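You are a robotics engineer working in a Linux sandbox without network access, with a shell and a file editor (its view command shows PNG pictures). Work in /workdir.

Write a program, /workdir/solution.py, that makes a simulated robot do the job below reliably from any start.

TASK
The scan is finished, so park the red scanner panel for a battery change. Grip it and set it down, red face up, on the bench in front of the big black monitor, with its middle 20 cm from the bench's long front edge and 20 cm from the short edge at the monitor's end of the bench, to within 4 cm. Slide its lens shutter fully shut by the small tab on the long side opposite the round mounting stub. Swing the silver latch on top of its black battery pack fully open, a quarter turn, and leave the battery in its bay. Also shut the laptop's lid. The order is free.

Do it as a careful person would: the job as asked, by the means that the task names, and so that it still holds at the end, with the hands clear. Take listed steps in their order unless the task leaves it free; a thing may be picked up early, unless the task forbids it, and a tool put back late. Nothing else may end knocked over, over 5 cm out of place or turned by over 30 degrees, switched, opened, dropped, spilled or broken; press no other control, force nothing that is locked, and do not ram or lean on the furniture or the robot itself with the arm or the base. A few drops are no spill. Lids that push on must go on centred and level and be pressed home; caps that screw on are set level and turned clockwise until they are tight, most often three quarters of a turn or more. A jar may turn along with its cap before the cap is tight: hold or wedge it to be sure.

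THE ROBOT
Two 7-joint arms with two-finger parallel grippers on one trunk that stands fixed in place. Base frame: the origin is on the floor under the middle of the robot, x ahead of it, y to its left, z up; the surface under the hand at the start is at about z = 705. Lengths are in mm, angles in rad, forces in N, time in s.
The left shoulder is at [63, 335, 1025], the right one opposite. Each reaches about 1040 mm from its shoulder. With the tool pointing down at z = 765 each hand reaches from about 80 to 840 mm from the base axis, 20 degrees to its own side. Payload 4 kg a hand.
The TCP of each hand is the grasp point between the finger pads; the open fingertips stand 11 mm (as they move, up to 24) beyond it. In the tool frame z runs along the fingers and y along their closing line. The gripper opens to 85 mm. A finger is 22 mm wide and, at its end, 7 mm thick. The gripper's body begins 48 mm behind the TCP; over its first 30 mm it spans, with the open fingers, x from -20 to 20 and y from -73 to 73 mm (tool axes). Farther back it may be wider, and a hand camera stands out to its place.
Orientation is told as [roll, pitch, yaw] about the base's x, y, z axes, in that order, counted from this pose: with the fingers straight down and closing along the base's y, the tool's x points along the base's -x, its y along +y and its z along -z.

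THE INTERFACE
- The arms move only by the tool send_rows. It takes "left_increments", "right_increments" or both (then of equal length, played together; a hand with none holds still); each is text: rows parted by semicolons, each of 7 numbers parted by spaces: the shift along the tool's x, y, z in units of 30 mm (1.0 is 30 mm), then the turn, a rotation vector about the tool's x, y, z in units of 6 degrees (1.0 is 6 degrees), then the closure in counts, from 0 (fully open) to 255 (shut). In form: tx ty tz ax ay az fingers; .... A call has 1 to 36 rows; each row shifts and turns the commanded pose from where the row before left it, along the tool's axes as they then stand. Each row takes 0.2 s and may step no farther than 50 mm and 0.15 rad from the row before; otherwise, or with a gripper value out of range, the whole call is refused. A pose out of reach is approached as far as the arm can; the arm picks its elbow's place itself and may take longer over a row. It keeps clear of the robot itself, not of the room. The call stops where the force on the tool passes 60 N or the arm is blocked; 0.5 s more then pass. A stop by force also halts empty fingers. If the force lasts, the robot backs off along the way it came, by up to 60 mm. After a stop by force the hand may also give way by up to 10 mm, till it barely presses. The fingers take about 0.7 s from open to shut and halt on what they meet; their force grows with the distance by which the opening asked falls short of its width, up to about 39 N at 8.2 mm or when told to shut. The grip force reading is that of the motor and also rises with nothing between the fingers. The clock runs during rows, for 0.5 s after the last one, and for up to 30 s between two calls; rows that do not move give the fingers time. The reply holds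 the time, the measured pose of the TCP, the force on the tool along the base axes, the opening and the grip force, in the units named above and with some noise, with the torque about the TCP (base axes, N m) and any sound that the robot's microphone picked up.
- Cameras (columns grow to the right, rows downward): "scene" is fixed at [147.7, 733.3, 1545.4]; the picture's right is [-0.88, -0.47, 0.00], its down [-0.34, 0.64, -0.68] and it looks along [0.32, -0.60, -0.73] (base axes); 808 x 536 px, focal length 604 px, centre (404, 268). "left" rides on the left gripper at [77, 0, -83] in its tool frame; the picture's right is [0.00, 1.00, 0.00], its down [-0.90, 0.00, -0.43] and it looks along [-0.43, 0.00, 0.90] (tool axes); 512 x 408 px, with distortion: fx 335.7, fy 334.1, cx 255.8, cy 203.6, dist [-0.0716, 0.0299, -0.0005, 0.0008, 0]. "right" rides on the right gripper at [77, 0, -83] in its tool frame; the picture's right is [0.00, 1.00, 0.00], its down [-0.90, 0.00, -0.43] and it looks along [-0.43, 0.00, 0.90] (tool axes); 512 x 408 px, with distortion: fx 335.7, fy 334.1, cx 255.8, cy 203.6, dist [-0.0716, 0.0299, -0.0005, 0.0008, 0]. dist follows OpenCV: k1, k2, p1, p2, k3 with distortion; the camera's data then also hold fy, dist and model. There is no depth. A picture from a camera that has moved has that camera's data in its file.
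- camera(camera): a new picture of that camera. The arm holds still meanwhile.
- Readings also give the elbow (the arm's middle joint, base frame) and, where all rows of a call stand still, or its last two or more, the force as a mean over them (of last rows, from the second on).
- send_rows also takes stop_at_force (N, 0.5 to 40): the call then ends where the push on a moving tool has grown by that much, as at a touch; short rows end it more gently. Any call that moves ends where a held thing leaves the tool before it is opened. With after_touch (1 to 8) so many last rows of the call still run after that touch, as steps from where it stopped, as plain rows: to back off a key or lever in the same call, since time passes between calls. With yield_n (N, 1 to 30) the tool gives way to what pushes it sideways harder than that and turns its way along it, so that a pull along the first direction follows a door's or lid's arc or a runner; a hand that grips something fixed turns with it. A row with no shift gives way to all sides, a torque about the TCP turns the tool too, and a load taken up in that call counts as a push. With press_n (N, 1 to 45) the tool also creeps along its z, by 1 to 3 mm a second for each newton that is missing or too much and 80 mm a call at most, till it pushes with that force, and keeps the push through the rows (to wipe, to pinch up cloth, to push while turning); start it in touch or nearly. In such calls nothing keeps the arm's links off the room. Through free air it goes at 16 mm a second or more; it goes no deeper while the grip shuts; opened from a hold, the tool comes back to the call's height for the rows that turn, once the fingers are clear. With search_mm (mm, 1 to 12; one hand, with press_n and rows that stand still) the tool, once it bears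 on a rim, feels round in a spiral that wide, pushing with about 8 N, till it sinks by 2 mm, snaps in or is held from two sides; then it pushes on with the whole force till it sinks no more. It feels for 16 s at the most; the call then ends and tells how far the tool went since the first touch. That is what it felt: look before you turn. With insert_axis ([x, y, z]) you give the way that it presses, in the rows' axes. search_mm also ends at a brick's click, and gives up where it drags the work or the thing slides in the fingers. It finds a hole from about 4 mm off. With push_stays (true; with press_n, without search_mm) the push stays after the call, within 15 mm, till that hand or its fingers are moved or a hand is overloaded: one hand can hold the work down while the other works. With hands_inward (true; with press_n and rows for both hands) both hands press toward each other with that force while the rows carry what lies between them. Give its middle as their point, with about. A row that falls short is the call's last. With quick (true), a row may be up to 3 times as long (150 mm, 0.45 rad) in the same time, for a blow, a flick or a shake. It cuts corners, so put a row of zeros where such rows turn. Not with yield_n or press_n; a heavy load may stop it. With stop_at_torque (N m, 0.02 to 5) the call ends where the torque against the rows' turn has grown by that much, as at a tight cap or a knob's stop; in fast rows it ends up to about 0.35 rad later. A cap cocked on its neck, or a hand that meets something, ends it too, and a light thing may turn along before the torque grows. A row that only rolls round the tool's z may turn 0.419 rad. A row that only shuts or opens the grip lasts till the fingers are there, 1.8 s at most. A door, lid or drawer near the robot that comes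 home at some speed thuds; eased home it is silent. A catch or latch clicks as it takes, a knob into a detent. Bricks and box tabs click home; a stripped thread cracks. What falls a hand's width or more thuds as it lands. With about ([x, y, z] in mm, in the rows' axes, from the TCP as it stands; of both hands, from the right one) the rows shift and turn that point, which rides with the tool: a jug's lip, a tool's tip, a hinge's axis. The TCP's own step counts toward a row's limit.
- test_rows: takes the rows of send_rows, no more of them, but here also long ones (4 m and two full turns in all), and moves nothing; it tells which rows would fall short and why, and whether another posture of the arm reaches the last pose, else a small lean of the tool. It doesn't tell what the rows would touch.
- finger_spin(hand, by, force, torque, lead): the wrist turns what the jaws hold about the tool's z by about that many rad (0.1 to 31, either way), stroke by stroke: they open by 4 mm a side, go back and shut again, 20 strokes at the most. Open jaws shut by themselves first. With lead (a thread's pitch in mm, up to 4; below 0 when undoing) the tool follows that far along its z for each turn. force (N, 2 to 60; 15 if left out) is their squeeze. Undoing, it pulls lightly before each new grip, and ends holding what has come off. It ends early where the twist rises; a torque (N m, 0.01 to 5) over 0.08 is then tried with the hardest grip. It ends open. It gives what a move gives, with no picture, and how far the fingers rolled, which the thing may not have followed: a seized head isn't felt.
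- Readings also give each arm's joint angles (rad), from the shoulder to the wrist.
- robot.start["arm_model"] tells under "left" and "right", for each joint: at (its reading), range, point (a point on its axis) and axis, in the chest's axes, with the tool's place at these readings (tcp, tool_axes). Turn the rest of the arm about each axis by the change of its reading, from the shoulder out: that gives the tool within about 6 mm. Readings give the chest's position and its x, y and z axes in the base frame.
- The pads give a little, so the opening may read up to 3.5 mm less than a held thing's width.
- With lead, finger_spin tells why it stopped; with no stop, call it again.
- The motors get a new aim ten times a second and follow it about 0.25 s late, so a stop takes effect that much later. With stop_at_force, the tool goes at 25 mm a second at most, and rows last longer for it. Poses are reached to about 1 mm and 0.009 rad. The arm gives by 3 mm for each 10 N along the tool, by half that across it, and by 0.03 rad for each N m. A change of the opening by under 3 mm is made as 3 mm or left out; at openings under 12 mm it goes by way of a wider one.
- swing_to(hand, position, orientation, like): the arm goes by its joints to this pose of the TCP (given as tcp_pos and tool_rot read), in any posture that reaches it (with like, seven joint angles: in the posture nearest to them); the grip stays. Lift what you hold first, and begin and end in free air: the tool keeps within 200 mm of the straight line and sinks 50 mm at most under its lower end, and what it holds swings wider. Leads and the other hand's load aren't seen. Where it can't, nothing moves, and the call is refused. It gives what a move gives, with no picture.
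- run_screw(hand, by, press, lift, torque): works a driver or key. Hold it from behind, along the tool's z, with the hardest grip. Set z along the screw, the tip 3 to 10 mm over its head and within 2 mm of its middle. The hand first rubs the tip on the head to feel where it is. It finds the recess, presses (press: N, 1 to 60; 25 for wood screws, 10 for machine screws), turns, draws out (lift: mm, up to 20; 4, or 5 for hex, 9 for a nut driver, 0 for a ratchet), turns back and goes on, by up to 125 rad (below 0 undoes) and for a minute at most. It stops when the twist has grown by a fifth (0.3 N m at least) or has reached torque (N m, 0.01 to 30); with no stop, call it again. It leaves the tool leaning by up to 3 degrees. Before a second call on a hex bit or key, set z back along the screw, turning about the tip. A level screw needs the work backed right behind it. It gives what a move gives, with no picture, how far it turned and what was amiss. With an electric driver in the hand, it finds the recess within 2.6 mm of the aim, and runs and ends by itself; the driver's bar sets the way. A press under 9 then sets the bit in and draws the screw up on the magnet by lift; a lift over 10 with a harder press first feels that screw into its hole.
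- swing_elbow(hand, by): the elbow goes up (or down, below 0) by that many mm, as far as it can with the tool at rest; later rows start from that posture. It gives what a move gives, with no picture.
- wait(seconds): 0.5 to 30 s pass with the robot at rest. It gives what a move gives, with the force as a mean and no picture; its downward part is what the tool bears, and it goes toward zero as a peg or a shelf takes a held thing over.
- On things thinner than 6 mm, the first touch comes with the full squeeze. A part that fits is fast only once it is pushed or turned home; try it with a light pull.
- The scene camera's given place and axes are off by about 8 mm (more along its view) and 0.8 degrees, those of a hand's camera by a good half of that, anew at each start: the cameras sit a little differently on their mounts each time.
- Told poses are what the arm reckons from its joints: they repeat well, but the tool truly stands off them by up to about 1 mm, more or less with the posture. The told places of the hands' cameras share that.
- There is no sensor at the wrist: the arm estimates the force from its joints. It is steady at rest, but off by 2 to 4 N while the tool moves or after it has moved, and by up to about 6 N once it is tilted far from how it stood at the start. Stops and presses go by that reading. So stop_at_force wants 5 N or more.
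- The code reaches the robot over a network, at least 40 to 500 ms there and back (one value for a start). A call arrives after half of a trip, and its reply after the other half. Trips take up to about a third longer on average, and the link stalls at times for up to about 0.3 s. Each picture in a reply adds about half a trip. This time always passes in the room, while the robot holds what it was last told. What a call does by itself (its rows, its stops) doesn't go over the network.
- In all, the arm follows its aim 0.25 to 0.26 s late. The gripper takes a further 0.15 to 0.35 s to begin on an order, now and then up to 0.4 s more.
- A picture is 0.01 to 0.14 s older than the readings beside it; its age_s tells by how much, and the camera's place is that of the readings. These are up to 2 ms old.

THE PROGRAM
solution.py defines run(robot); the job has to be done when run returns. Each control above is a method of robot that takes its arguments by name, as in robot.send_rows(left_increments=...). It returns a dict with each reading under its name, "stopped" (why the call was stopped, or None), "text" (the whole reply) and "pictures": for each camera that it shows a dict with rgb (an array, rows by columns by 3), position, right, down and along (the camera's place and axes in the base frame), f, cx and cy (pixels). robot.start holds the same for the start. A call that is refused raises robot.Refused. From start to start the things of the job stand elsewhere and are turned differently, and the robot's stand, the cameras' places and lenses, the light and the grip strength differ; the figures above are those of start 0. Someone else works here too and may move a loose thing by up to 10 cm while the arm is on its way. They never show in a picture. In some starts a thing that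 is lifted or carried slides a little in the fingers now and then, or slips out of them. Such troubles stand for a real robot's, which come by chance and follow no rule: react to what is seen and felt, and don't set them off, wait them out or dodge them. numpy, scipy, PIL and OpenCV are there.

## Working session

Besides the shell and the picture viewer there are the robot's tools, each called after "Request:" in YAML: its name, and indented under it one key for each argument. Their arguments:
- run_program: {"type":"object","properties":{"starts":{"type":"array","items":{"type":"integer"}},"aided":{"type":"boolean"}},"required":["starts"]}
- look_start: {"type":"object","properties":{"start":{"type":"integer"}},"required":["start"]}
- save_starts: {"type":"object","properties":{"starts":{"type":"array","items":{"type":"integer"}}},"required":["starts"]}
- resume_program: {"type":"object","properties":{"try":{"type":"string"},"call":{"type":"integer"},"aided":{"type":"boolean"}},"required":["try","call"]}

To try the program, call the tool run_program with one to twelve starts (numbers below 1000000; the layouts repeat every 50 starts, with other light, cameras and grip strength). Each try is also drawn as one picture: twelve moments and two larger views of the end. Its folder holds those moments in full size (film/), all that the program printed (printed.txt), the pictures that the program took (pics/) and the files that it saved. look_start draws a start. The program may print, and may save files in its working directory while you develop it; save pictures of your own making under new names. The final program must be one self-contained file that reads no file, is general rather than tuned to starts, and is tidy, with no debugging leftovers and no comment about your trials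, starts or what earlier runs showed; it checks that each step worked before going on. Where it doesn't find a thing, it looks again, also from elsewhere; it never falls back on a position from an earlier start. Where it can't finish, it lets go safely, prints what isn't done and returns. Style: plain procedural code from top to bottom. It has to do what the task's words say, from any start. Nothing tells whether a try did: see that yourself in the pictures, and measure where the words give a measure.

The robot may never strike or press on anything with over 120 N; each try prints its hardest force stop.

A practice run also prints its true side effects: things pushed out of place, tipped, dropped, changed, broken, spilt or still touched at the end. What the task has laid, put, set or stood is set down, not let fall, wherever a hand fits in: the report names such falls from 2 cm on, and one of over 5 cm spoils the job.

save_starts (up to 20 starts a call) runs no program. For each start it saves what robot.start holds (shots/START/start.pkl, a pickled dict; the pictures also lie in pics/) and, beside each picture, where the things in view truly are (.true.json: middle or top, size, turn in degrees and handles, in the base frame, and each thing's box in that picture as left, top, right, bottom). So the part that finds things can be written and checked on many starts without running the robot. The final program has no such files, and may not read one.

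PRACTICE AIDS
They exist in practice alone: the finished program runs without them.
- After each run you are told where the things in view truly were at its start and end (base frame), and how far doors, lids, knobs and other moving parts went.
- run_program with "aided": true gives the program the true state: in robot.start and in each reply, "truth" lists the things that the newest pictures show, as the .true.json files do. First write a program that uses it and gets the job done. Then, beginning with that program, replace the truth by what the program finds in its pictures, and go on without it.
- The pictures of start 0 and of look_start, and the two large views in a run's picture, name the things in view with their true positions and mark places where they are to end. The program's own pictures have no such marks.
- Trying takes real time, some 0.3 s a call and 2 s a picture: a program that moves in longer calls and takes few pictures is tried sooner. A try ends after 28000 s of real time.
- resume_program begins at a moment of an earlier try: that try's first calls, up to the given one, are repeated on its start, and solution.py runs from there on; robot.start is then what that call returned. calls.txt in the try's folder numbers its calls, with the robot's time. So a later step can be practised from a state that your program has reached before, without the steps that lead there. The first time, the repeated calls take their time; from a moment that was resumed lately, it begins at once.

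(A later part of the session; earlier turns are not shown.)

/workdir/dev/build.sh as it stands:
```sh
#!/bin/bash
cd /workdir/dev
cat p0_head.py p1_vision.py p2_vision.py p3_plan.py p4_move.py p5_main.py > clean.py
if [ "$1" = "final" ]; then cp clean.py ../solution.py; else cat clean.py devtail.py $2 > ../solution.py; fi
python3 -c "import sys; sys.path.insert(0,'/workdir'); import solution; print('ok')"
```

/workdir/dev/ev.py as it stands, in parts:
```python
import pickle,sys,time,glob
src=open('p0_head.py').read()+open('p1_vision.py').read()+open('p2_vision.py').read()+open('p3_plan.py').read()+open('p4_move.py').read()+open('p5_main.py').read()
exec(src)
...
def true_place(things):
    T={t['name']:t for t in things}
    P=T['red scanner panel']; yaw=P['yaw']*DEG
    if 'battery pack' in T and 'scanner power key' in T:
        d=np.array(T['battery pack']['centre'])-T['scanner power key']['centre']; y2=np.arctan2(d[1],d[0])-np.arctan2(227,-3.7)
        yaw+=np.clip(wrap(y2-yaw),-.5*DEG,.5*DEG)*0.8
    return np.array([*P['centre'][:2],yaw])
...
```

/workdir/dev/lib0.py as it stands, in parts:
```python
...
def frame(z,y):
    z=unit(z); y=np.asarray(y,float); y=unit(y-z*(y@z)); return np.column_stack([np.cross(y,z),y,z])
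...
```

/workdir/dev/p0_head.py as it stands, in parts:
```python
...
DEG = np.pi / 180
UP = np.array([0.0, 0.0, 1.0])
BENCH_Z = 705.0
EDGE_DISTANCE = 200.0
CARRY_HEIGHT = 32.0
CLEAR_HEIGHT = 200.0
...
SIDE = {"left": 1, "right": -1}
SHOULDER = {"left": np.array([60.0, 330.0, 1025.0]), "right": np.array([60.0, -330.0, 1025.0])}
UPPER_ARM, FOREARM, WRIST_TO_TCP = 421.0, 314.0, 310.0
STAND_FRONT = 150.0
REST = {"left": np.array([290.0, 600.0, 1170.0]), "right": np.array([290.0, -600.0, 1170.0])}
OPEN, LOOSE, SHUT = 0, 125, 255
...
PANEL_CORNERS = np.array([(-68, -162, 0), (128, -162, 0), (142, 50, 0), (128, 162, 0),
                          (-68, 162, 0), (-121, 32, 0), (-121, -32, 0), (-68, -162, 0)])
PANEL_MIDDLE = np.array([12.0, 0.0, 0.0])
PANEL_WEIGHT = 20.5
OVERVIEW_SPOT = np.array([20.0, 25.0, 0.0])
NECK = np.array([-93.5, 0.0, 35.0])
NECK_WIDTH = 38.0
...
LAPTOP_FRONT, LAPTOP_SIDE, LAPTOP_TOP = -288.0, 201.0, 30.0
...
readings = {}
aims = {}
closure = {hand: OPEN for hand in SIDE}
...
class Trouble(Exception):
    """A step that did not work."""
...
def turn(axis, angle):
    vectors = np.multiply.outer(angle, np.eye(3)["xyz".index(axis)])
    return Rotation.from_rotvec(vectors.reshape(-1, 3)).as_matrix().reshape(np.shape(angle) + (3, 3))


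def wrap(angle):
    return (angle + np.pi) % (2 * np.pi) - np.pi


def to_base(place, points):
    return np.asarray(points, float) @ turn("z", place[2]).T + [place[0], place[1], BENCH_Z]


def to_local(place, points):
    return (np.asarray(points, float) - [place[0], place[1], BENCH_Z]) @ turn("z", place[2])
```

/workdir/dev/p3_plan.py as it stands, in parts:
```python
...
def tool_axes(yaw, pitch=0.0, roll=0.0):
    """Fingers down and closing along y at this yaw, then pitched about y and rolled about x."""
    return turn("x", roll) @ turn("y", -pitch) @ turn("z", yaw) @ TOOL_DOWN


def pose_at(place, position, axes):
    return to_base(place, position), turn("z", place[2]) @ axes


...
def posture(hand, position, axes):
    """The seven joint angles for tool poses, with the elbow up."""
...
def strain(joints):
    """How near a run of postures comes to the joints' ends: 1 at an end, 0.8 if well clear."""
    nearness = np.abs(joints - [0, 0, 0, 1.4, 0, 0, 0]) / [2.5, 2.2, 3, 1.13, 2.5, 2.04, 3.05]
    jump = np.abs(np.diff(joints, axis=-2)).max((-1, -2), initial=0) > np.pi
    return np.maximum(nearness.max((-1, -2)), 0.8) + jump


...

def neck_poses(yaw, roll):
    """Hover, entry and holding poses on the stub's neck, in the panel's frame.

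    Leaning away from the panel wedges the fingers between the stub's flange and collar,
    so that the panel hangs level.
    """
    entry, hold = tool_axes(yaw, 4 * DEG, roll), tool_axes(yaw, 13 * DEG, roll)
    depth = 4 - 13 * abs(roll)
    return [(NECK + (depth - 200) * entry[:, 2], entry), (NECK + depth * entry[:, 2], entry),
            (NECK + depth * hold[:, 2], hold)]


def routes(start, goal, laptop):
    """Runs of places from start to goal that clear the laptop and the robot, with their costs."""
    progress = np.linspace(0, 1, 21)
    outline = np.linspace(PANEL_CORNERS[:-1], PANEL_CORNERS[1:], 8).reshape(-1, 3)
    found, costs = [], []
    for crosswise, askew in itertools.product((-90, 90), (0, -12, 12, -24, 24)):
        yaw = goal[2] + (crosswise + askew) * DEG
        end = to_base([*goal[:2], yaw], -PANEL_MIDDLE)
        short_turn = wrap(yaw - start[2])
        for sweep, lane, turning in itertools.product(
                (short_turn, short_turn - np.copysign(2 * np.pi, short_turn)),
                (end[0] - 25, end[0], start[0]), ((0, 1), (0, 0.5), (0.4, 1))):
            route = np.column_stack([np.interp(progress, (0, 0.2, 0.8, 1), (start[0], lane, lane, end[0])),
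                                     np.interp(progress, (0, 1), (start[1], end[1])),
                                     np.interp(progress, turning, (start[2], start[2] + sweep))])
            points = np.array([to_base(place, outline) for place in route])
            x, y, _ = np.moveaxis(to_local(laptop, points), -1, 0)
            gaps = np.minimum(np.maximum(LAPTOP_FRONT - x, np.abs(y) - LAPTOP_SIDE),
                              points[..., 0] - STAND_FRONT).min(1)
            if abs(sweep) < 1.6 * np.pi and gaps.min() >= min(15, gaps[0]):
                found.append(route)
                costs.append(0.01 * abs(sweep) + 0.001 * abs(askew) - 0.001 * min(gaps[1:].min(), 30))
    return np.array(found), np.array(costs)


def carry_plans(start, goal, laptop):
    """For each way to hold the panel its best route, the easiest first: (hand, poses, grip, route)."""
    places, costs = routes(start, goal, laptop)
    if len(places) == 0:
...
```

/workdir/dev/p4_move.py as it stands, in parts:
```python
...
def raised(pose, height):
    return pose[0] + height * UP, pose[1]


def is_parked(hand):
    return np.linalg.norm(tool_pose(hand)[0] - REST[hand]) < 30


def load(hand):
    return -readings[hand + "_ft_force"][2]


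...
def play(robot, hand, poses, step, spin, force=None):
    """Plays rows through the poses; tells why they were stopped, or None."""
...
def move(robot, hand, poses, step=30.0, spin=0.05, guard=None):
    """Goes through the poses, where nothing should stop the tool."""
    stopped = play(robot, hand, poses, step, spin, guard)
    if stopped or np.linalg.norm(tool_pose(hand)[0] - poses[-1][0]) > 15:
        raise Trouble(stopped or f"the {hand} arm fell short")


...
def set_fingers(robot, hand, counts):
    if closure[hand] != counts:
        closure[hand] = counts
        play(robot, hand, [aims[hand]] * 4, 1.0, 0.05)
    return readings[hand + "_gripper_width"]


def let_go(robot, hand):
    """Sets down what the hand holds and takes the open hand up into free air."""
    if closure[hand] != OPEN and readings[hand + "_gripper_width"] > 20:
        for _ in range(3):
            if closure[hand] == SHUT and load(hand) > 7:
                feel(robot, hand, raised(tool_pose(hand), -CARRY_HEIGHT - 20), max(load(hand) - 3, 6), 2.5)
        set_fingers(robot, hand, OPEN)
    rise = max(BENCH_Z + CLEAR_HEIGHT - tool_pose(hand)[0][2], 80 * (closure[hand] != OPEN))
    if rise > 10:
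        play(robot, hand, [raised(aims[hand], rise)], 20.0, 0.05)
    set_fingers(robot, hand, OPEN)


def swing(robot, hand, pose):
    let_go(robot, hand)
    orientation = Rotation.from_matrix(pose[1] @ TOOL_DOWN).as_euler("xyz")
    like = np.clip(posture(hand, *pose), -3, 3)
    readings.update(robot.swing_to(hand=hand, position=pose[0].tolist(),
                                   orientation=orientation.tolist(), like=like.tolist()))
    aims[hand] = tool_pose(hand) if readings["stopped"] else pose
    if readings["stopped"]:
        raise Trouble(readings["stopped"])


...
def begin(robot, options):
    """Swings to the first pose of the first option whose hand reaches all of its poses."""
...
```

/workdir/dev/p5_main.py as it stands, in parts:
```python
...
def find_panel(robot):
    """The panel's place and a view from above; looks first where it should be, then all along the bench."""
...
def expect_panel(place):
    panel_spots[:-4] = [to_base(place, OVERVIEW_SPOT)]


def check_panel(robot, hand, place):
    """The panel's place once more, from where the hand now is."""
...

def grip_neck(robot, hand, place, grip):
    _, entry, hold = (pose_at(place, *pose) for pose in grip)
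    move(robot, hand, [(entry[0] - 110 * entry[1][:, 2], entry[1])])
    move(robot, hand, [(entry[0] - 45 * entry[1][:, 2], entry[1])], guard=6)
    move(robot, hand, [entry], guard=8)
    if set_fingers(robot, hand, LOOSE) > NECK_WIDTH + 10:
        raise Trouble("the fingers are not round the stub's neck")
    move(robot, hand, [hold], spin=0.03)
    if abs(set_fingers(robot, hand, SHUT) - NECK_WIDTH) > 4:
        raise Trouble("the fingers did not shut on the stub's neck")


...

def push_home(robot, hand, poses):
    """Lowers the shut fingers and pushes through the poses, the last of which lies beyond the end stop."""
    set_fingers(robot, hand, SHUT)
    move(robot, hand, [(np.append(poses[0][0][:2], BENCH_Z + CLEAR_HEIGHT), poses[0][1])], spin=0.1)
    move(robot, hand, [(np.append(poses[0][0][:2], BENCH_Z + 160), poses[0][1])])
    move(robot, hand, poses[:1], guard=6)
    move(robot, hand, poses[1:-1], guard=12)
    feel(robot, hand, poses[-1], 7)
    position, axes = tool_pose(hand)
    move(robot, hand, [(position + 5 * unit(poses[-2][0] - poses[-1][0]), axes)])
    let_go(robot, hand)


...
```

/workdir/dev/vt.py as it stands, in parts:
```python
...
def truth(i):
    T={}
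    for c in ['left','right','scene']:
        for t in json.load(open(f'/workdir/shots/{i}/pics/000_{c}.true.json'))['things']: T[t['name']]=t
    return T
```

```bash
cd /workdir/dev && python3 - <<'EOF'
import re
s=open('p0_head.py').read()
s=s.replace("CARRY_HEIGHT = 32.0","CARRY_HEIGHT = 30.0")
s=s.replace("STAND_FRONT = 150.0\n","LOADED_REACH = 580.0  # farther out, a shoulder cannot hold up both its arm and the panel\nSTAND_FRONT = 150.0\n")
s=s.replace("PANEL_WEIGHT = 20.5\n","PANEL_WEIGHT = 20.5\nBALANCE = np.array([-57.0, 0.0, 0.0])  # where the weight of arm and panel together bears\n")
open('p0_head.py','w').write(s)

s=open('p3_plan.py').read()
i=s.index('def neck_poses')
s=s[:i]+'''def neck_poses(yaw, roll):
    """Hover, entry, holding and hanging poses on the stub's neck, in the panel's frame.

    Leaning away from the panel wedges the fingers between the stub's flange and collar,
    so that the panel hangs level.
    """
    entry, hold = tool_axes(yaw, 4 * DEG, roll), tool_axes(yaw, 13 * DEG, roll)
    hang = turn("y", -3 * DEG) @ hold
    depth = 4 - 13 * abs(roll)
    return [(NECK + (depth - 200) * entry[:, 2], entry), (NECK + depth * entry[:, 2], entry),
            (NECK + depth * hold[:, 2], hold), (NECK + depth * hang[:, 2] + CARRY_HEIGHT * UP, hang)]


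def can_lift(hand, places):
    balance = places[..., :2] + (turn("z", places[..., 2]) @ BALANCE)[..., :2]
    return np.linalg.norm(balance - SHOULDER[hand][:2], axis=-1) < LOADED_REACH


def carrying_pose(hand, place, grip):
    """The panel hangs where the arm can lift it; farther out it slides on the bench."""
    return pose_at(place, *grip[3 if can_lift(hand, place) else 2])


def routes(start, goal, anchor, laptop):
    """Runs of places that bring the panel's anchor to the goal, clear of laptop and robot, and their costs."""
    progress = np.linspace(0, 1, 21)
    outline = np.linspace(PANEL_CORNERS[:-1], PANEL_CORNERS[1:], 8).reshape(-1, 3)
    found, costs = [], []
    for crosswise, askew in itertools.product((-90, 90), (0, -12, 12, -24, 24)):
        yaw = goal[2] + (crosswise + askew) * DEG
        end = to_base([*goal[:2], yaw], -anchor)
        short_turn = wrap(yaw - start[2])
        for sweep, lane, turning in itertools.product(
                (short_turn, short_turn - np.copysign(2 * np.pi, short_turn)),
                (end[0] - 25, end[0], start[0]), ((0, 1), (0, 0.5), (0.4, 1))):
            route = np.column_stack([np.interp(progress, (0, 0.2, 0.8, 1), (start[0], lane, lane, end[0])),
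                                     np.interp(progress, (0, 1), (start[1], end[1])),
                                     np.interp(progress, turning, (start[2], start[2] + sweep))])
            points = np.array([to_base(place, outline) for place in route])
            x, y, _ = np.moveaxis(to_local(laptop, points), -1, 0)
            gaps = np.minimum(np.maximum(LAPTOP_FRONT - x, np.abs(y) - LAPTOP_SIDE),
                              points[..., 0] - STAND_FRONT).min(1)
            if abs(sweep) < 1.6 * np.pi and gaps.min() >= min(15, gaps[0]):
                found.append(route)
                costs.append(0.01 * abs(sweep) + 0.001 * abs(askew) - 0.001 * min(gaps[1:].min(), 30))
    return np.reshape(found, (-1, len(progress), 3)), np.array(costs)


def carry_plans(start, goal, laptop):
    """For each way to hold the panel its best route, the easiest first: (hand, poses, grip, route).

    A route ends at the goal, or between the shoulders, where the other hand can take over.
    """
    places, costs = routes(start, goal, PANEL_MIDDLE, laptop)
    relay = np.array([goal[0] - 20, 0.0, goal[2]])
    if np.linalg.norm(to_base(start, BALANCE)[:2] - relay[:2]) > 50:
        relay_places, relay_costs = routes(start, relay, BALANCE, laptop)
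        places, costs = np.concatenate([places, relay_places]), np.append(costs, relay_costs + 0.12)
    if len(places) == 0:
        return []
    turned = turn("z", places[..., 2])
    origins = places * [1, 1, 0] + BENCH_Z * UP
    plans = []
    for hand, yaw, roll in itertools.product(SIDE, (0, np.pi), np.array([0, -9, 9, -18, 18]) * DEG):
        grip = neck_poses(yaw, roll)
        approach = [posture(hand, *pose_at(start, *pose)) for pose in grip[:3]]
        carry = posture(hand, origins + turned @ grip[3][0], turned @ grip[3][1])
        strains = strain(np.concatenate([np.broadcast_to(approach, (len(carry), 3, 7)), carry], 1))
        sliding = np.sqrt(np.mean(~can_lift(hand, places), 1))
        totals = np.where(strains < 1.1, strains + costs + sliding, np.inf)
        if np.isfinite(totals.min()):
            route = places[totals.argmin()]
            poses = [pose_at(start, *pose) for pose in grip[:3]]
            poses += [carrying_pose(hand, place, grip) for place in route]
            cost = totals.min() + 0.25 * abs(roll) + 0.005 * is_parked(hand)
            plans.append((cost, hand, poses, grip, route))
    return [plan[1:] for plan in sorted(plans, key=lambda plan: plan[0])]
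'''
open('p3_plan.py','w').write(s)

s=open('p4_move.py').read()
i=s.index('def let_go'); j=s.index('def swing')
s=s[:i]+'''def let_go(robot, hand):
    """Takes the open hand up into free air; shut and empty fingers open only when they are up."""
    if readings[hand + "_gripper_width"] > 20:
        set_fingers(robot, hand, OPEN)
    rise = max(BENCH_Z + CLEAR_HEIGHT - aims[hand][0][2], 80 * (closure[hand] != OPEN))
    if rise > 10:
        play(robot, hand, [raised(aims[hand], rise)], 20.0, 0.05)
    set_fingers(robot, hand, OPEN)


'''+s[j:]
open('p4_move.py','w').write(s)

s=open('p5_main.py').read()
i=s.index('def grip_neck'); j=s.index('def push_home')
s=s[:i]+'''def holds_neck(hand):
    return abs(readings[hand + "_gripper_width"] - NECK_WIDTH) < 4


def grip_neck(robot, hand, place, grip):
    """Shuts the fingers on the stub's neck; gives the load that the empty hand read there."""
    entry, hold = (pose_at(place, *pose) for pose in grip[1:3])
    move(robot, hand, [(entry[0] - 110 * entry[1][:, 2], entry[1])])
    move(robot, hand, [(entry[0] - 45 * entry[1][:, 2], entry[1])], guard=6)
    move(robot, hand, [entry], guard=8)
    tare = load(hand)
    if set_fingers(robot, hand, LOOSE) > NECK_WIDTH + 10:
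        raise Trouble("the fingers are not round the stub's neck")
    move(robot, hand, [hold], spin=0.03)
    set_fingers(robot, hand, SHUT)
    if not holds_neck(hand):
        raise Trouble("the fingers did not shut on the stub's neck")
    return tare


def carry(robot, hand, grip, route, tare):
    stages = [route[:1]] + [route[first:first + 5] for first in range(1, len(route), 5)]
    for stage, step in zip(stages, [5.0] + [15.0] * len(stages)):
        stopped = play(robot, hand, [carrying_pose(hand, place, grip) for place in stage], step, 0.05)
        sagging = can_lift(hand, stage[-1]) and load(hand) - tare < 0.65 * PANEL_WEIGHT
        if stopped or sagging or not holds_neck(hand):
            raise Trouble(stopped or "the panel does not hang in the fingers")


def set_down(robot, hand, grip):
    """Lowers the panel where it is to the height at which it was gripped, and lets go."""
    position, axes = aims[hand]
    heading = (axes @ grip[3][1].T)[:, 0]
    yaw = np.arctan2(heading[1], heading[0])
    place = np.append((position - turn("z", yaw) @ grip[3][0])[:2], yaw)
    expect_panel(place)
    if readings[hand + "_gripper_width"] > 20:
        play(robot, hand, [pose_at(place, *grip[2])] * 4, 2.5, 0.05)
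    let_go(robot, hand)


def park_panel(robot, goal, laptop):
    """True if the panel lies at the goal; else carries it there or nearer, low over the bench."""
    place, _ = find_panel(robot)
    if np.linalg.norm(to_base(place, PANEL_MIDDLE)[:2] - goal[:2]) < 15:
        return True
    hand, _, grip, route = begin(robot, carry_plans(place, goal, laptop))
    place, _ = check_panel(robot, hand, place)
    tare = grip_neck(robot, hand, place, grip)
    try:
        carry(robot, hand, grip, [place, *route[1:]], tare)
    finally:
        set_down(robot, hand, grip)
    return False


'''+s[j:]
open('p5_main.py','w').write(s)
EOF
./build.sh; cat ev.py t5.py
```

```text
ok
import pickle,sys,time,glob
src=open('p0_head.py').read()+open('p1_vision.py').read()+open('p2_vision.py').read()+open('p3_plan.py').read()+open('p4_move.py').read()+open('p5_main.py').read()
exec(src)
np.set_printoptions(precision=2, suppress=True, linewidth=170)
def true_place(things):
    T={t['name']:t for t in things}
    P=T['red scanner panel']; yaw=P['yaw']*DEG
    if 'battery pack' in T and 'scanner power key' in T:
        d=np.array(T['battery pack']['centre'])-T['scanner power key']['centre']; y2=np.arctan2(d[1],d[0])-np.arctan2(227,-3.7)
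        yaw+=np.clip(wrap(y2-yaw),-.5*DEG,.5*DEG)*0.8
    return np.array([*P['centre'][:2],yaw])
def err(pl,tp):
    if pl is None: return None
    return np.array([*to_local(tp,[pl[0],pl[1],0])[:2],wrap(pl[2]-tp[2])/DEG])
exec(open('ev.py').read())
import vt
s=pickle.load(open('../shots/0/start.pkl','rb'))
for h in SIDE: print(posture(h,np.array(s[h+'_tcp_pos']),TOOL_DOWN),s[h+'_joint angles'])
print(posture('right',np.array([332.6, -212.7, 1046.5]),Rotation.from_euler('xyz',[0.004, 0.449, 2.881]).as_matrix()@TOOL_DOWN))
def show(tag,st,goal,lap):
    t=time.time(); P=carry_plans(st,goal,lap); t=time.time()-t
    if not P: print(tag,st[:2],round(st[2]/DEG),'NONE'); return
    hand,grip,route=P[0]
    J=np.array([posture(hand,*pose_at(st,*p)) for p in grip]+[posture(hand,*pose_at(pl,grip[-1][0]+32*UP,grip[-1][1])) for pl in route])
    ax=grip[-1][1]
    print(tag,st[:2],round(st[2]/DEG),len(P),hand,'flip',int(np.sign(ax[1,1])),'roll',round(np.arcsin(ax[2,1])/DEG),'end',round(route[-1,2]/DEG),'lane',round(route[10,0]),'strain %.2f'%strain(J),'q4',J[:,3].min().round(2),J[:,3].max().round(2),'q7',np.abs(J[:,6]).max().round(2),'%.1fs'%t)
for i in range(30):
    T=vt.truth(i); B=np.array(T['bench space in front of the monitor']['top']); pv=T['laptop lid']['pivot']
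    show(i,true_place(T.values()),np.array([B[0]-10,B[1]-20,0]),np.array([pv[0],pv[1],3*DEG]))
```

```bash
cd /workdir/dev && cat > t5.py <<'EOF'
exec(open('ev.py').read())
import vt
s=pickle.load(open('../shots/0/start.pkl','rb')); readings.update(s)
def show(tag,st,goal,lap,quiet=False):
    out=f'{tag} {st[:2].round()} {round(st[2]/DEG)} goal {goal[:2]}'; bad=False
    for leg in range(4):
        if np.linalg.norm(to_base(st,PANEL_MIDDLE)[:2]-goal[:2])<15: break
        t=time.time(); P=carry_plans(st,goal,lap); t=time.time()-t
        if not P: out+=' NONE'; bad=True; break
        hand,poses,grip,route=P[0]
        J=np.array([posture(hand,*p) for p in poses]); ax=grip[2][1]
        sl=(~can_lift(hand,route)).sum()
        out+=f" | {hand} f{int(np.sign(ax[1,1]))} r{round(np.arcsin(ax[2,1])/DEG)} end {round(route[-1,2]/DEG)} str {strain(J):.2f} slide {sl}"
        bad|= sl>0 or strain(J)>0.95 or leg>1
        st=route[-1].copy(); st[2]=wrap(st[2])
    if bad or not quiet: print(out,'%.1fs'%t)
rng=np.random.default_rng(0)
for i in range(30):
    T=vt.truth(i); B=np.array(T['bench space in front of the monitor']['top']); pv=T['laptop lid']['pivot']
    st=true_place(T.values())
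    a=(np.array([B[0]-10,B[1]-20,0.]),np.array([pv[0],pv[1],3*DEG]))
    if len(sys.argv)==1: show(i,st,*a)
    else:
        for k in range(4):
            an=rng.uniform(0,2*np.pi); show(i,st+[100*np.cos(an),100*np.sin(an),rng.uniform(-.3,.3)],*a,quiet=True)
EOF
python3 t5.py; echo; python3 t5.py moved
```

```text
0 [379. -99.] -163 goal [460. 210.] | left f1 r0 end -90 str 0.80 slide 0 0.4s
1 [ 429. -340.] 179 goal [410. 260.] | right f1 r0 end 90 str 0.80 slide 0 | left f1 r0 end 90 str 0.80 slide 0 0.2s
2 [ 403. -170.] 179 goal [410. 310.] | right f1 r0 end 90 str 0.80 slide 0 | left f1 r0 end 90 str 0.80 slide 0 0.2s
3 [ 383. -206.] 88 goal [410. 260.] | right f1 r0 end 90 str 0.80 slide 0 | left f1 r0 end 90 str 0.80 slide 0 0.2s
4 [417. -88.] 90 goal [410. 310.] | right f1 r0 end 90 str 0.80 slide 0 | left f1 r0 end 90 str 0.80 slide 0 0.2s
5 [ 463. -345.] -107 goal [410. 260.] | right f1 r0 end -90 str 0.80 slide 0 | left f1 r0 end -90 str 0.80 slide 0 0.2s
6 [ 461. -285.] -98 goal [410. 210.] | right f1 r0 end -90 str 0.80 slide 0 | left f1 r0 end -90 str 0.80 slide 0 0.2s
7 [ 440. -297.] 76 goal [510. 360.] | right f1 r0 end 90 str 0.80 slide 0 | left f1 r0 end 90 str 0.80 slide 0 0.2s
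8 [ 415. -267.] 91 goal [410. 210.] | right f1 r0 end 90 str 0.80 slide 0 | left f1 r0 end 90 str 0.80 slide 0 0.2s
9 [ 349. -166.] -79 goal [410. 260.] | left f-1 r0 end -90 str 0.80 slide 0 0.3s
10 [ 372. -423.] -6 goal [410. 260.] | right f1 r18 end 90 str 1.09 slide 0 | left f1 r0 end 90 str 0.80 slide 0 0.2s
11 [ 389. -235.] 74 goal [460. 210.] | right f1 r9 end 90 str 0.80 slide 0 | left f1 r0 end 90 str 0.80 slide 0 0.2s
12 [ 386. -268.] -163 goal [410. 310.] | right f1 r0 end -90 str 0.80 slide 0 | left f1 r0 end -90 str 0.80 slide 0 0.2s
13 [ 394. -229.] 165 goal [460. 310.] | right f1 r0 end 90 str 0.80 slide 0 | left f1 r0 end 90 str 0.80 slide 0 0.2s
14 [344. -68.] 9 goal [410. 260.] | left f1 r0 end 90 str 0.80 slide 0 0.4s
15 [ 357. -121.] -85 goal [410. 210.] | left f-1 r0 end -90 str 0.80 slide 0 0.4s
16 [ 390. -219.] -15 goal [460. 210.] | right f1 r-18 end -90 str 0.82 slide 0 | left f1 r0 end -90 str 0.80 slide 0 0.2s
17 [483. -39.] -179 goal [460. 260.] | right f1 r0 end -90 str 0.80 slide 0 | left f1 r0 end -90 str 0.80 slide 0 0.2s
18 [ 407. -263.] -5 goal [460. 260.] | right f1 r-18 end -90 str 0.98 slide 0 | left f1 r0 end -90 str 0.80 slide 0 0.2s
19 [ 454. -302.] -78 goal [460. 260.] | right f1 r0 end -90 str 0.80 slide 0 | left f1 r0 end -90 str 0.80 slide 0 0.2s
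20 [ 406. -269.] -173 goal [410. 260.] | right f1 r0 end -90 str 0.80 slide 0 | left f1 r0 end -90 str 0.80 slide 0 0.2s
21 [ 392. -226.] 91 goal [460. 260.] | right f1 r0 end 90 str 0.80 slide 0 | left f1 r0 end 90 str 0.80 slide 0 0.2s
22 [ 391. -119.] -106 goal [460. 210.] | left f1 r0 end -90 str 0.80 slide 0 0.4s
23 [ 383. -382.] -98 goal [460. 210.] | right f1 r0 end -90 str 0.80 slide 0 | left f1 r0 end -90 str 0.80 slide 0 0.2s
24 [ 396. -330.] 2 goal [460. 260.] | left f-1 r9 end -90 str 0.80 slide 5 0.4s
25 [ 487. -259.] -164 goal [460. 310.] | right f1 r0 end -90 str 0.80 slide 0 | left f1 r0 end -90 str 0.80 slide 0 0.2s
26 [409. -78.] -91 goal [410. 260.] | left f1 r0 end -90 str 0.80 slide 0 0.2s
27 [ 396. -324.] -106 goal [410. 260.] | right f1 r0 end -90 str 0.80 slide 0 | left f1 r0 end -90 str 0.80 slide 0 0.2s
28 [ 361. -202.] -90 goal [410. 210.] | left f-1 r0 end -90 str 0.80 slide 0 0.4s
29 [ 399. -448.] -174 goal [410. 210.] | right f1 r0 end -90 str 0.80 slide 0 | left f1 r0 end -90 str 0.80 slide 0 0.2s

10 [ 274. -441.] 4 goal [410. 260.] | right f1 r18 end 90 str 1.06 slide 0 | left f1 r0 end 90 str 0.80 slide 0 0.2s
10 [ 286. -372.] 2 goal [410. 260.] | left f-1 r9 end -90 str 0.80 slide 5 0.3s
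16 [ 304. -271.] -13 goal [460. 210.] | left f-1 r0 end -90 str 0.80 slide 3 0.3s
17 [580. -64.] -183 goal [460. 260.] | right f1 r-18 end -90 str 0.80 slide 2 | left f1 r0 end -90 str 0.80 slide 0 0.2s
18 [ 324. -208.] 9 goal [460. 260.] | left f1 r0 end 90 str 0.80 slide 1 0.3s
18 [ 321. -212.] 6 goal [460. 260.] | left f1 r0 end 90 str 0.80 slide 1 0.3s
24 [ 297. -345.] -12 goal [460. 260.] | left f-1 r0 end -90 str 0.80 slide 6 0.3s
25 [ 584. -282.] -179 goal [460. 310.] | right f1 r0 end -90 str 0.80 slide 1 | left f1 r0 end -90 str 0.80 slide 0 0.2s
```

```bash
cd /workdir/dev && sed -i 's/np.where(strains < 1.1,/np.where(strains < 0.98,/' p3_plan.py && python3 t5.py | grep -v "str 0.80 slide 0 | left f1 r0 end -\?90 str 0.80 slide 0" ; ./build.sh
```

```text
0 [379. -99.] -163 goal [460. 210.] | left f1 r0 end -90 str 0.80 slide 0 0.5s
9 [ 349. -166.] -79 goal [410. 260.] | left f-1 r0 end -90 str 0.80 slide 0 0.4s
10 [ 372. -423.] -6 goal [410. 260.] | left f-1 r18 end -90 str 0.80 slide 6 0.3s
14 [344. -68.] 9 goal [410. 260.] | left f1 r0 end 90 str 0.80 slide 0 0.3s
15 [ 357. -121.] -85 goal [410. 210.] | left f-1 r0 end -90 str 0.80 slide 0 0.3s
16 [ 390. -219.] -15 goal [460. 210.] | right f1 r-18 end -90 str 0.82 slide 0 | left f1 r0 end -90 str 0.80 slide 0 0.2s
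18 [ 407. -263.] -5 goal [460. 260.] | right f1 r-18 end -90 str 0.98 slide 0 | left f1 r0 end -90 str 0.80 slide 0 0.2s
22 [ 391. -119.] -106 goal [460. 210.] | left f1 r0 end -90 str 0.80 slide 0 0.3s
24 [ 396. -330.] 2 goal [460. 260.] | left f-1 r9 end -90 str 0.80 slide 5 0.4s
26 [409. -78.] -91 goal [410. 260.] | left f1 r0 end -90 str 0.80 slide 0 0.2s
28 [ 361. -202.] -90 goal [410. 210.] | left f-1 r0 end -90 str 0.80 slide 0 0.3s
ok
```

Request:
run_program:
  starts: [7,10,24]
  aided: true

```text
start 7: the program ran to its end; ended at 311 s after 107 calls; force stops 0; side effects: none; picture: runs/011_start7/film.png
truly, at the start (base frame, mm): red scanner panel middle [440.0, -297.0, 754.0], turned 76.0 degrees; bench space in front of the monitor top [520.0, 380.0, 705.0], turned -90.0 degrees; lens shutter middle [449.0, -170.0, 745.0], slid to 34.0 (shut 0.0, open 34.0); battery latch middle [345.0, -322.0, 807.0], turned to 0.0 degrees (shut 0.0, open 90.0); laptop lid middle [970.0, 294.0, 877.0], turned to 75.0 degrees (shut 0.0, open 110.0); battery pack middle [326.0, -317.0, 785.0], turned 76.0 degrees
truly, at the end (base frame, mm): red scanner panel middle [521.0, 348.0, 755.0], turned 91.0 degrees; lens shutter middle [532.0, 474.0, 742.0], slid to 0.0 (shut 0.0, open 34.0); battery latch middle [469.0, 335.0, 811.0], turned to 90.0 degrees (shut 0.0, open 90.0); laptop lid middle [867.0, 289.0, 747.0], turned to -0.0 degrees (shut 0.0, open 110.0)
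truly, parts that move: lens shutter slides from 0 (shut) to 34 (open) mm: 34 at the start, -0 to 34 on the way, 0 at the end; battery latch turns from 0 (shut) to 90 (open) degrees: 0 at the start, 0 to 90 on the way, 90 at the end; laptop lid turns from 0 (shut) to 110 (open) degrees: 75 at the start, -0 to 75 on the way, -0 at the end; laptop space key slides from 0 (shut) to 2 (open) mm: -0 at the start, -0 to -0 on the way, -0 at the end; laptop enter key slides from 0 (shut) to 2 (open) mm: -0 at the start, -0 to -0 on the way, -0 at the end; laptop escape key slides from 0 (shut) to 2 (open) mm: -0 at the start, -0 to -0 on the way, -0 at the end; laptop power key slides from 0 (shut) to 2 (open) mm: -0 at the start, -0 to -0 on the way, -0 at the end; keyboard enter key slides from 0 (shut) to 2 (open) mm: -0 at the start, -0 to -0 on the way, -0 at the end
All done.

start 10: the program ran to its end; ended at 250 s after 88 calls; force stops 0; side effects: none; picture: runs/011_start10/film.png
truly, at the start (base frame, mm): red scanner panel middle [372.0, -423.0, 755.0], turned -6.0 degrees; bench space in front of the monitor top [420.0, 280.0, 705.0], turned -90.0 degrees; lens shutter middle [499.0, -415.0, 742.0], slid to 34.0 (shut 0.0, open 34.0); battery latch middle [335.0, -334.0, 811.0], turned to 0.0 degrees (shut 0.0, open 90.0); laptop lid middle [870.0, 193.0, 877.0], turned to 75.0 degrees (shut 0.0, open 110.0); battery pack middle [337.0, -314.0, 789.0], turned -6.0 degrees
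truly, at the end (base frame, mm): red scanner panel middle [415.0, 274.0, 755.0], turned -92.0 degrees; lens shutter middle [397.0, 149.0, 742.0], slid to 0.0 (shut 0.0, open 34.0); battery latch middle [467.0, 284.0, 811.0], turned to 90.0 degrees (shut 0.0, open 90.0); laptop lid middle [767.0, 189.0, 747.0], turned to -0.0 degrees (shut 0.0, open 110.0)
truly, parts that move: lens shutter slides from 0 (shut) to 34 (open) mm: 34 at the start, -0 to 34 on the way, 0 at the end; battery latch turns from 0 (shut) to 90 (open) degrees: 0 at the start, 0 to 90 on the way, 90 at the end; laptop lid turns from 0 (shut) to 110 (open) degrees: 75 at the start, -0 to 75 on the way, -0 at the end; scanner power key slides from 0 (shut) to 2 (open) mm: -0 at the start, -0 to -0 on the way, -0 at the end; scanner scan key slides from 0 (shut) to 2 (open) mm: -0 at the start, -0 to -0 on the way, -0 at the end; laptop space key slides from 0 (shut) to 2 (open) mm: -0 at the start, -0 to -0 on the way, -0 at the end; laptop enter key slides from 0 (shut) to 2 (open) mm: -0 at the start, -0 to -0 on the way, -0 at the end; laptop escape key slides from 0 (shut) to 2 (open) mm: -0 at the start, -0 to -0 on the way, -0 at the end
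All done.

start 24: the program ran to its end; ended at 347 s after 125 calls; force stops 0; side effects: none; picture: runs/011_start24/film.png
truly, at the start (base frame, mm): red scanner panel middle [396.0, -330.0, 755.0], turned 2.0 degrees; bench space in front of the monitor top [470.0, 280.0, 705.0], turned -90.0 degrees; lens shutter middle [521.0, -305.0, 742.0], slid to 34.0 (shut 0.0, open 34.0); battery latch middle [349.0, -247.0, 811.0], turned to 0.0 degrees (shut 0.0, open 90.0); laptop lid middle [920.0, 193.0, 877.0], turned to 75.0 degrees (shut 0.0, open 110.0); battery pack middle [348.0, -227.0, 789.0], turned 2.0 degrees; scanner scan key middle [360.0, -414.0, 775.0], slid to -0.0 (shut 0.0, open 2.0); scanner power key middle [361.0, -454.0, 775.0], slid to -0.0 (shut 0.0, open 2.0)
truly, at the end (base frame, mm): red scanner panel middle [459.0, 272.0, 755.0], turned -91.0 degrees; lens shutter middle [443.0, 146.0, 742.0], slid to 0.0 (shut 0.0, open 34.0); battery latch middle [512.0, 282.0, 811.0], turned to 90.0 degrees (shut 0.0, open 90.0); laptop lid middle [817.0, 189.0, 747.0], turned to -0.0 degrees (shut 0.0, open 110.0)
truly, parts that move: lens shutter slides from 0 (shut) to 34 (open) mm: 34 at the start, -0 to 34 on the way, 0 at the end; battery latch turns from 0 (shut) to 90 (open) degrees: 0 at the start, 0 to 90 on the way, 90 at the end; laptop lid turns from 0 (shut) to 110 (open) degrees: 75 at the start, -0 to 75 on the way, -0 at the end; scanner scan key slides from 0 (shut) to 2 (open) mm: -0 at the start, -0 to -0 on the way, -0 at the end; scanner power key slides from 0 (shut) to 2 (open) mm: -0 at the start, -0 to -0 on the way, -0 at the end; laptop space key slides from 0 (shut) to 2 (open) mm: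 -0 at the start, -0 to -0 on the way, -0 at the end; laptop enter key slides from 0 (shut) to 2 (open) mm: -0 at the start, -0 to -0 on the way, -0 at the end; laptop escape key slides from 0 (shut) to 2 (open) mm: -0 at the start, -0 to -0 on the way, -0 at the end
park_panel: the panel does not hang in the fingers
All done.
```

```bash
cd /workdir && cat > dev/lg.sh <<'EOF'
#!/bin/bash
# lg.sh RUN from-pattern [lines]
awk "/$2/{f=1} f" /workdir/runs/$1/log.txt | grep -v "fit_mount\|test every\|rough_panel" | head -${3:-60} | cut -c1-${4:-200}
EOF
chmod +x dev/lg.sh; dev/lg.sh 011_start24 "== park_panel" 75
```

```text
  79.1 == park_panel
  85.5   swing left [390.8, -233.4, 1047.2] [0.001, 0.447, 2.621] F[-0.3, 0.4, -1.2] T[-0.19, -0.23, 0.05] w84.7 q[ 1.1  0.6 -0.   1.2  0.3  1.1 -0.8]   
  85.5   camera 4 left truth [ 396. -330.  755.] 2.0 0 [34.  0. -0.]
  85.5     fit_panel [ 394.5 -332.2    2.2]
  89.9   swing left [383.8, -291.3, 1047.1] [0.001, 0.449, 2.621] F[-0.4, 0.7, -0.3] T[-0.37, -0.16, -0.08] w84.7 q[ 1.2  0.7 -0.   0.9  0.3  1.2 -0.8]   
  89.9   camera 5 left truth [ 396. -330.  755.] 2.0 0 [34.  0. -0.]
  89.9     fit_panel [ 394.8 -332.1    2.2]
  96.2   swing left [286.1, -305.3, 935.2] [0.161, 0.072, -3.089] F[-0.1, 0.8, -0.4] T[-0.17, 0.01, 0.02] w84.7 q[ 1.2  0.8  0.   0.9  0.   1.2 -1.3]   
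  96.2   camera 6 left truth [ 396. -330.  755.] 2.0 0 [34.  0. -0.]
  96.2     fit_panel [ 395.1 -332.1    2.3]
  99.5   send_ left [293.7, -319.1, 846.8] [0.161, 0.072, -3.091] F[-0.2, -0.1, 0.1] T[-0.28, -0.16, 0.09] w84.7 q[ 1.2  1.   0.   1.   0.   1.  -1.3]   
 102.9   send_ left [299.1, -329.4, 782.6] [0.159, 0.072, -3.091] F[-0.2, 0.6, 0.0] T[-0.28, -0.13, 0.08] w84.7 q[ 1.2  1.1  0.   1.   0.   0.9 -1.3] 6  
 105.5   send_ left [301.9, -335.7, 737.6] [0.159, 0.072, -3.091] F[1.3, 0.3, -0.5] T[-0.15, 0.1, 0.04] w84.7 q[ 1.2  1.1  0.   1.   0.   0.9 -1.3] 8  
 107.7   send_ left [302.1, -336.2, 738.0] [0.161, 0.072, -3.091] F[1.3, 0.0, -0.3] T[-0.13, 0.09, 0.05] w43.2 q[ 1.2  1.1  0.   1.   0.   0.9 -1.3]   
 109.7   send_ left [305.1, -335.8, 739.5] [0.157, 0.222, -3.072] F[2.7, 1.4, -0.2] T[-0.4, -0.12, -0.15] w43.2 q[ 1.4  1.1  0.1  1.   0.1  0.8 -1.4]   
 112.1   send_ left [305.4, -334.0, 740.5] [0.159, 0.223, -3.068] F[3.1, 4.2, 3.4] T[0.28, 0.21, 0.15] w37.2 q[ 1.4  1.1  0.1  1.   0.1  0.8 -1.4]   
 113.0   send_ left [305.4, -334.0, 740.5] [0.159, 0.223, -3.068] F[2.6, 3.8, 3.8] T[0.35, 0.16, 0.22] w37.2 q[ 1.4  1.1  0.1  1.   0.1  0.8 -1.4]   
 118.3   send_ left [364.9, -121.0, 765.7] [0.166, 0.276, 2.398] F[-3.8, -5.9, -0.8] T[-0.03, -0.4, -0.42] w37.7 q[ 0.7  0.8 -0.3  1.8  0.4  0.3 -0.5]   
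 122.3   send_ left [366.1, -123.3, 759.2] [0.171, 0.249, 2.398] F[-10.7, 5.3, 34.5] T[-0.55, -0.11, -0.14] w37.7 q[ 0.7  0.8 -0.3  1.8  0.4  0.3 -0.5]   
 125.0   send_ left [366.6, -122.9, 759.2] [0.167, 0.251, 2.398] F[0.4, 1.3, -1.1] T[-0.39, -0.02, 0.06] w84.7 q[ 0.7  0.8 -0.3  1.8  0.4  0.3 -0.5]   
 127.5   send_ left [369.8, -116.8, 905.2] [0.161, 0.225, 2.407] F[0.7, 0.5, -1.4] T[-0.23, 0.02, 0.02] w84.7 q[ 0.6  0.6 -0.5  1.7  0.2  0.7 -0.4]   
 127.5 TROUBLE park_panel the panel does not hang in the fingers
 127.5 == park_panel
 129.7   swing left [438.2, -160.8, 1047.2] [-0.003, 0.445, 2.62] F[1.0, 1.3, -0.2] T[-0.45, -0.22, -0.1] w84.7 q[ 1.   0.5 -0.   1.3  0.3  1.  -0.6]   
 129.7   camera 7 left truth [ 428. -190.  755.] -45.0 0 [34.  0. -0.]
 129.7     fit_panel [ 425.9 -190.9  -44.9]
 138.5   swing left [290.0, 599.9, 1170.3] [-0.002, 0.005, -2.274] F[1.0, -0.1, -0.1] T[-0.1, 0.24, 0.0] w84.7 q[-0.8  0.1  0.1  1.4 -0.   1.7  0. ]   
 144.1   swing right [349.5, -114.9, 935.5] [0.004, -0.066, -0.785] F[0.1, 1.0, 1.1] T[-0.04, -0.07, 0.08] w85.2 q[ 0.7  0.3 -0.   2.   0.1  0.9  1.6]   
 144.1   camera 8 right truth [ 428. -190.  755.] -45.0 0 [34.  0. -0.]
 144.1     fit_panel [ 427.2 -189.   -44.9]
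 147.8   send_ right [355.8, -117.5, 846.1] [0.004, -0.066, -0.787] F[-0.4, 0.2, 1.7] T[0.0, 0.07, 0.07] w85.2 q[0.7 0.4 0.  2.1 0.1 0.6 1.6]   
 151.2   send_ right [358.7, -120.7, 780.8] [0.004, -0.066, -0.787] F[0.3, 0.0, 0.4] T[0.08, 0.09, 0.14] w85.2 q[0.7 0.6 0.  2.1 0.1 0.4 1.6] 6  
 153.8   send_ right [360.8, -123.7, 735.9] [0.004, -0.066, -0.787] F[2.3, 1.9, 1.3] T[-0.26, 0.38, 0.1] w85.2 q[0.7 0.7 0.  2.2 0.2 0.3 1.6] 8  
 155.9   send_ right [360.9, -123.7, 736.1] [0.004, -0.066, -0.787] F[2.3, 1.8, 1.2] T[-0.25, 0.38, 0.1] w43.9 q[0.7 0.7 0.  2.2 0.2 0.3 1.6]   
 157.9   send_ right [362.1, -124.2, 736.5] [0.003, -0.225, -0.785] F[2.7, 1.0, 1.8] T[-0.09, 0.22, -0.09] w43.9 q[1.  0.7 0.3 2.2 0.2 0.3 1.4]   
 160.0   send_ right [362.4, -124.4, 736.9] [0.002, -0.218, -0.782] F[4.0, -3.1, 2.2] T[0.92, 0.7, 0.15] w37.2 q[1.  0.7 0.3 2.2 0.2 0.3 1.4]   
 162.3   send_ right [359.9, -122.6, 766.4] [0.006, -0.248, -0.78] F[0.0, 0.7, -21.7] T[1.47, 1.75, 0.17] w37.7 q[1.  0.6 0.3 2.2 0.2 0.3 1.4]   
 165.1   send_ right [364.4, -80.2, 766.2] [0.004, -0.279, -0.988] F[0.3, 3.5, -20.4] T[1.21, 1.33, -0.19] w37.7 q[1.1 0.7 0.2 2.  0.2 0.5 1.1]   
 166.9   send_ right [380.6, -38.3, 766.1] [0.009, -0.278, -1.176] F[0.2, 1.1, -21.5] T[1.83, 1.04, -0.18] w37.7 q[1.1 0.8 0.2 1.8 0.1 0.7 1. ]   
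 168.9   send_ right [398.9, 0.5, 765.6] [0.007, -0.278, -1.382] F[2.3, 0.9, -21.4] T[2.18, 0.67, -0.04] w37.7 q[1.1 0.9 0.2 1.6 0.  0.9 0.9]   
 171.0   send_ right [441.1, 36.1, 765.0] [0.014, -0.281, -1.579] F[0.3, 1.0, -20.4] T[2.17, 0.17, 0.01] w37.7 q[ 1.   1.   0.3  1.3 -0.   1.1  0.7]   
 175.0   send_ right [442.1, 36.7, 738.6] [0.004, -0.272, -1.584] F[0.3, 4.6, -9.3] T[0.12, 0.43, -0.61] w37.7 q[ 1.   1.   0.3  1.3 -0.   1.   0.7]   
 178.2   send_ right [441.0, 35.9, 737.0] [0.0, -0.221, -1.579] F[0.9, 1.9, 0.6] T[-0.11, -0.05, 0.04] w85.2 q[ 1.   1.   0.2  1.4 -0.1  1.   0.8]   
 180.8   send_ right [441.2, 35.6, 905.1] [0.0, -0.221, -1.579] F[-0.8, 1.0, -0.7] T[-0.19, -0.18, 0.06] w85.2 q[ 1.   0.8  0.3  1.2 -0.   1.3  0.8]   
 180.8     park_panel False
 180.8 == park_panel
 183.4   swing right [448.3, -106.9, 1047.2] [-0.004, 0.445, -2.096] F[0.8, 2.9, 0.3] T[-0.47, 0.19, -0.08] w85.2 q[ 0.3  0.1  0.   1.8 -0.4  0.9  0.9]   
 183.4   camera 9 right truth [441. -54. 755.] -91.0 0 [34.  0. -0.]
 183.4     fit_panel [440.  -55.1 -90.9]
 190.6   swing right [289.3, -600.6, 1170.0] [0.0, 0.0, 2.269] F[0.6, 3.1, 0.0] T[-0.39, 0.15, 0.01] w85.2 q[-0.8  0.1  0.1  1.4 -0.   1.7  0. ]   
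 197.6   swing left [441.2, 51.9, 935.4] [-0.003, -0.07, -1.586] F[0.4, 1.6, -0.9] T[-0.34, -0.03, 0.06] w84.7 q[ 0.6  0.5 -0.   1.6 -0.1  1.  -2.1]   
 197.6   camera 10 left truth [441. -54. 755.] -91.0 0 [34.  0. -0.]
 197.6     fit_panel [441.1 -54.  -90.7]
 201.5   send_ left [442.9, 47.0, 846.1] [-0.005, -0.07, -1.586] F[0.0, 1.0, 0.0] T[-0.32, -0.07, 0.03] w85.2 q[ 0.6  0.6 -0.   1.7 -0.1  0.8 -2.1]   
 205.0   send_ left [442.0, 42.4, 780.7] [-0.003, -0.07, -1.586] F[1.2, 0.1, 0.1] T[-0.14, 0.23, 0.02] w84.7 q[ 0.6  0.7 -0.   1.8 -0.1  0.6 -2.1] 6  
 207.6   send_ left [442.0, 39.3, 735.1] [-0.005, -0.07, -1.586] F[0.2, 0.3, -0.3] T[-0.16, -0.1, 0.0] w84.7 q[ 0.6  0.8 -0.   1.8 -0.1  0.5 -2.1] 8  
 210.0   send_ left [442.2, 39.3, 735.6] [-0.003, -0.07, -1.586] F[0.3, 0.2, -0.3] T[-0.15, -0.1, 0.0] w43.2 q[ 0.6  0.8 -0.   1.8 -0.1  0.5 -2.1]   
 212.0   send_ left [442.2, 38.3, 736.3] [0.003, -0.229, -1.586] F[2.0, -1.8, -1.5] T[-0.4, 0.0, -0.24] w43.2 q[ 0.4  0.8 -0.2  1.9 -0.2  0.4 -1.9]   
 214.2   send_ left [442.5, 38.0, 736.6] [0.002, -0.222, -1.583] F[3.0, -1.8, -0.4] T[-0.11, 0.06, -0.49] w37.2 q[ 0.4  0.8 -0.2  1.9 -0.2  0.4 -1.9]   
 217.3   send_ left [441.4, 37.2, 766.4] [-0.003, -0.258, -1.581] F[0.5, 0.7, -21.4] T[2.14, 0.34, -0.2] w37.2 q[ 0.4  0.7 -0.2  1.9 -0.2  0.4 -1.9]   
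 220.9   send_ left [437.9, 118.5, 766.4] [0.002, -0.278, -1.585] F[1.1, 0.1, -21.9] T[1.97, 0.22, -0.08] w37.7 q[ 0.1  0.7 -0.3  2.  -0.2  0.3 -1.7]   
 223.9   send_ left [437.3, 199.0, 764.7] [0.0, -0.281, -1.579] F[0.1, 0.0, -21.9] T[2.14, 0.14, -0.03] w37.7 q[-0.   0.7 -0.2  2.1 -0.4  0.4 -1.3]   
 227.4   send_ left [437.7, 280.6, 764.5] [0.002, -0.281, -1.578] F[0.5, 0.2, -20.4] T[2.2, 0.24, -0.03] w37.2 q[-0.2  0.7 -0.2  2.1 -0.4  0.4 -1.1]   
 230.2   send_ left [462.0, 362.2, 763.9] [0.0, -0.281, -1.578] F[0.0, 0.3, -21.5] T[1.97, 0.03, -0.03] w37.2 q[-0.4  0.7 -0.2  2.  -0.3  0.6 -1. ]   
 234.2   send_ left [461.3, 364.0, 743.4] [0.009, -0.295, -1.592] F[-4.6, 7.6, -1.5] T[-0.16, -0.69, -0.23] w37.7 q[-0.4  0.8 -0.2  2.  -0.3  0.5 -1. ]   
 237.3   send_ left [462.3, 362.9, 735.1] [0.0, -0.229, -1.578] F[0.2, -0.4, -0.1] T[-0.07, -0.07, -0.02] w85.2 q[-0.3  0.8 -0.1  2.  -0.3  0.5 -1. ]   
 239.9   send_ left [462.7, 362.9, 904.4] [0.0, -0.229, -1.58] F[0.1, 0.9, -1.9] T[-0.35, -0.02, -0.02] w85.2 q[-0.3  0.4 -0.1  1.8 -0.2  0.9 -1.2]   
 239.9     park_panel False
 239.9 == park_panel
 242.9   swing left [456.6, 232.6, 1047.4] [-0.002, 0.443, -2.62] F[1.1, 1.4, -0.8] T[-0.17, -0.08, -0.11] w85.2 q[ 0.4  0.1 -0.1  1.9  0.5  1.  -1.3]   
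 242.9   camera 11 left truth [459. 272. 755.] -91.0 0 [34.  0. -0.]
 242.9     fit_panel [458.4 269.9 -91.2]
 242.9     park_panel True
 242.9 == shut_shutter
 245.8   swing left [453.5, 232.9, 1047.1] [-0.002, 0.443, -2.618] F[1.5, 1.5, -0.8] T[-0.11, -0.09, -0.09] w85.2 q[ 0.4  0.1 -0.1  1.9  0.5  1.  -1.3]   
```

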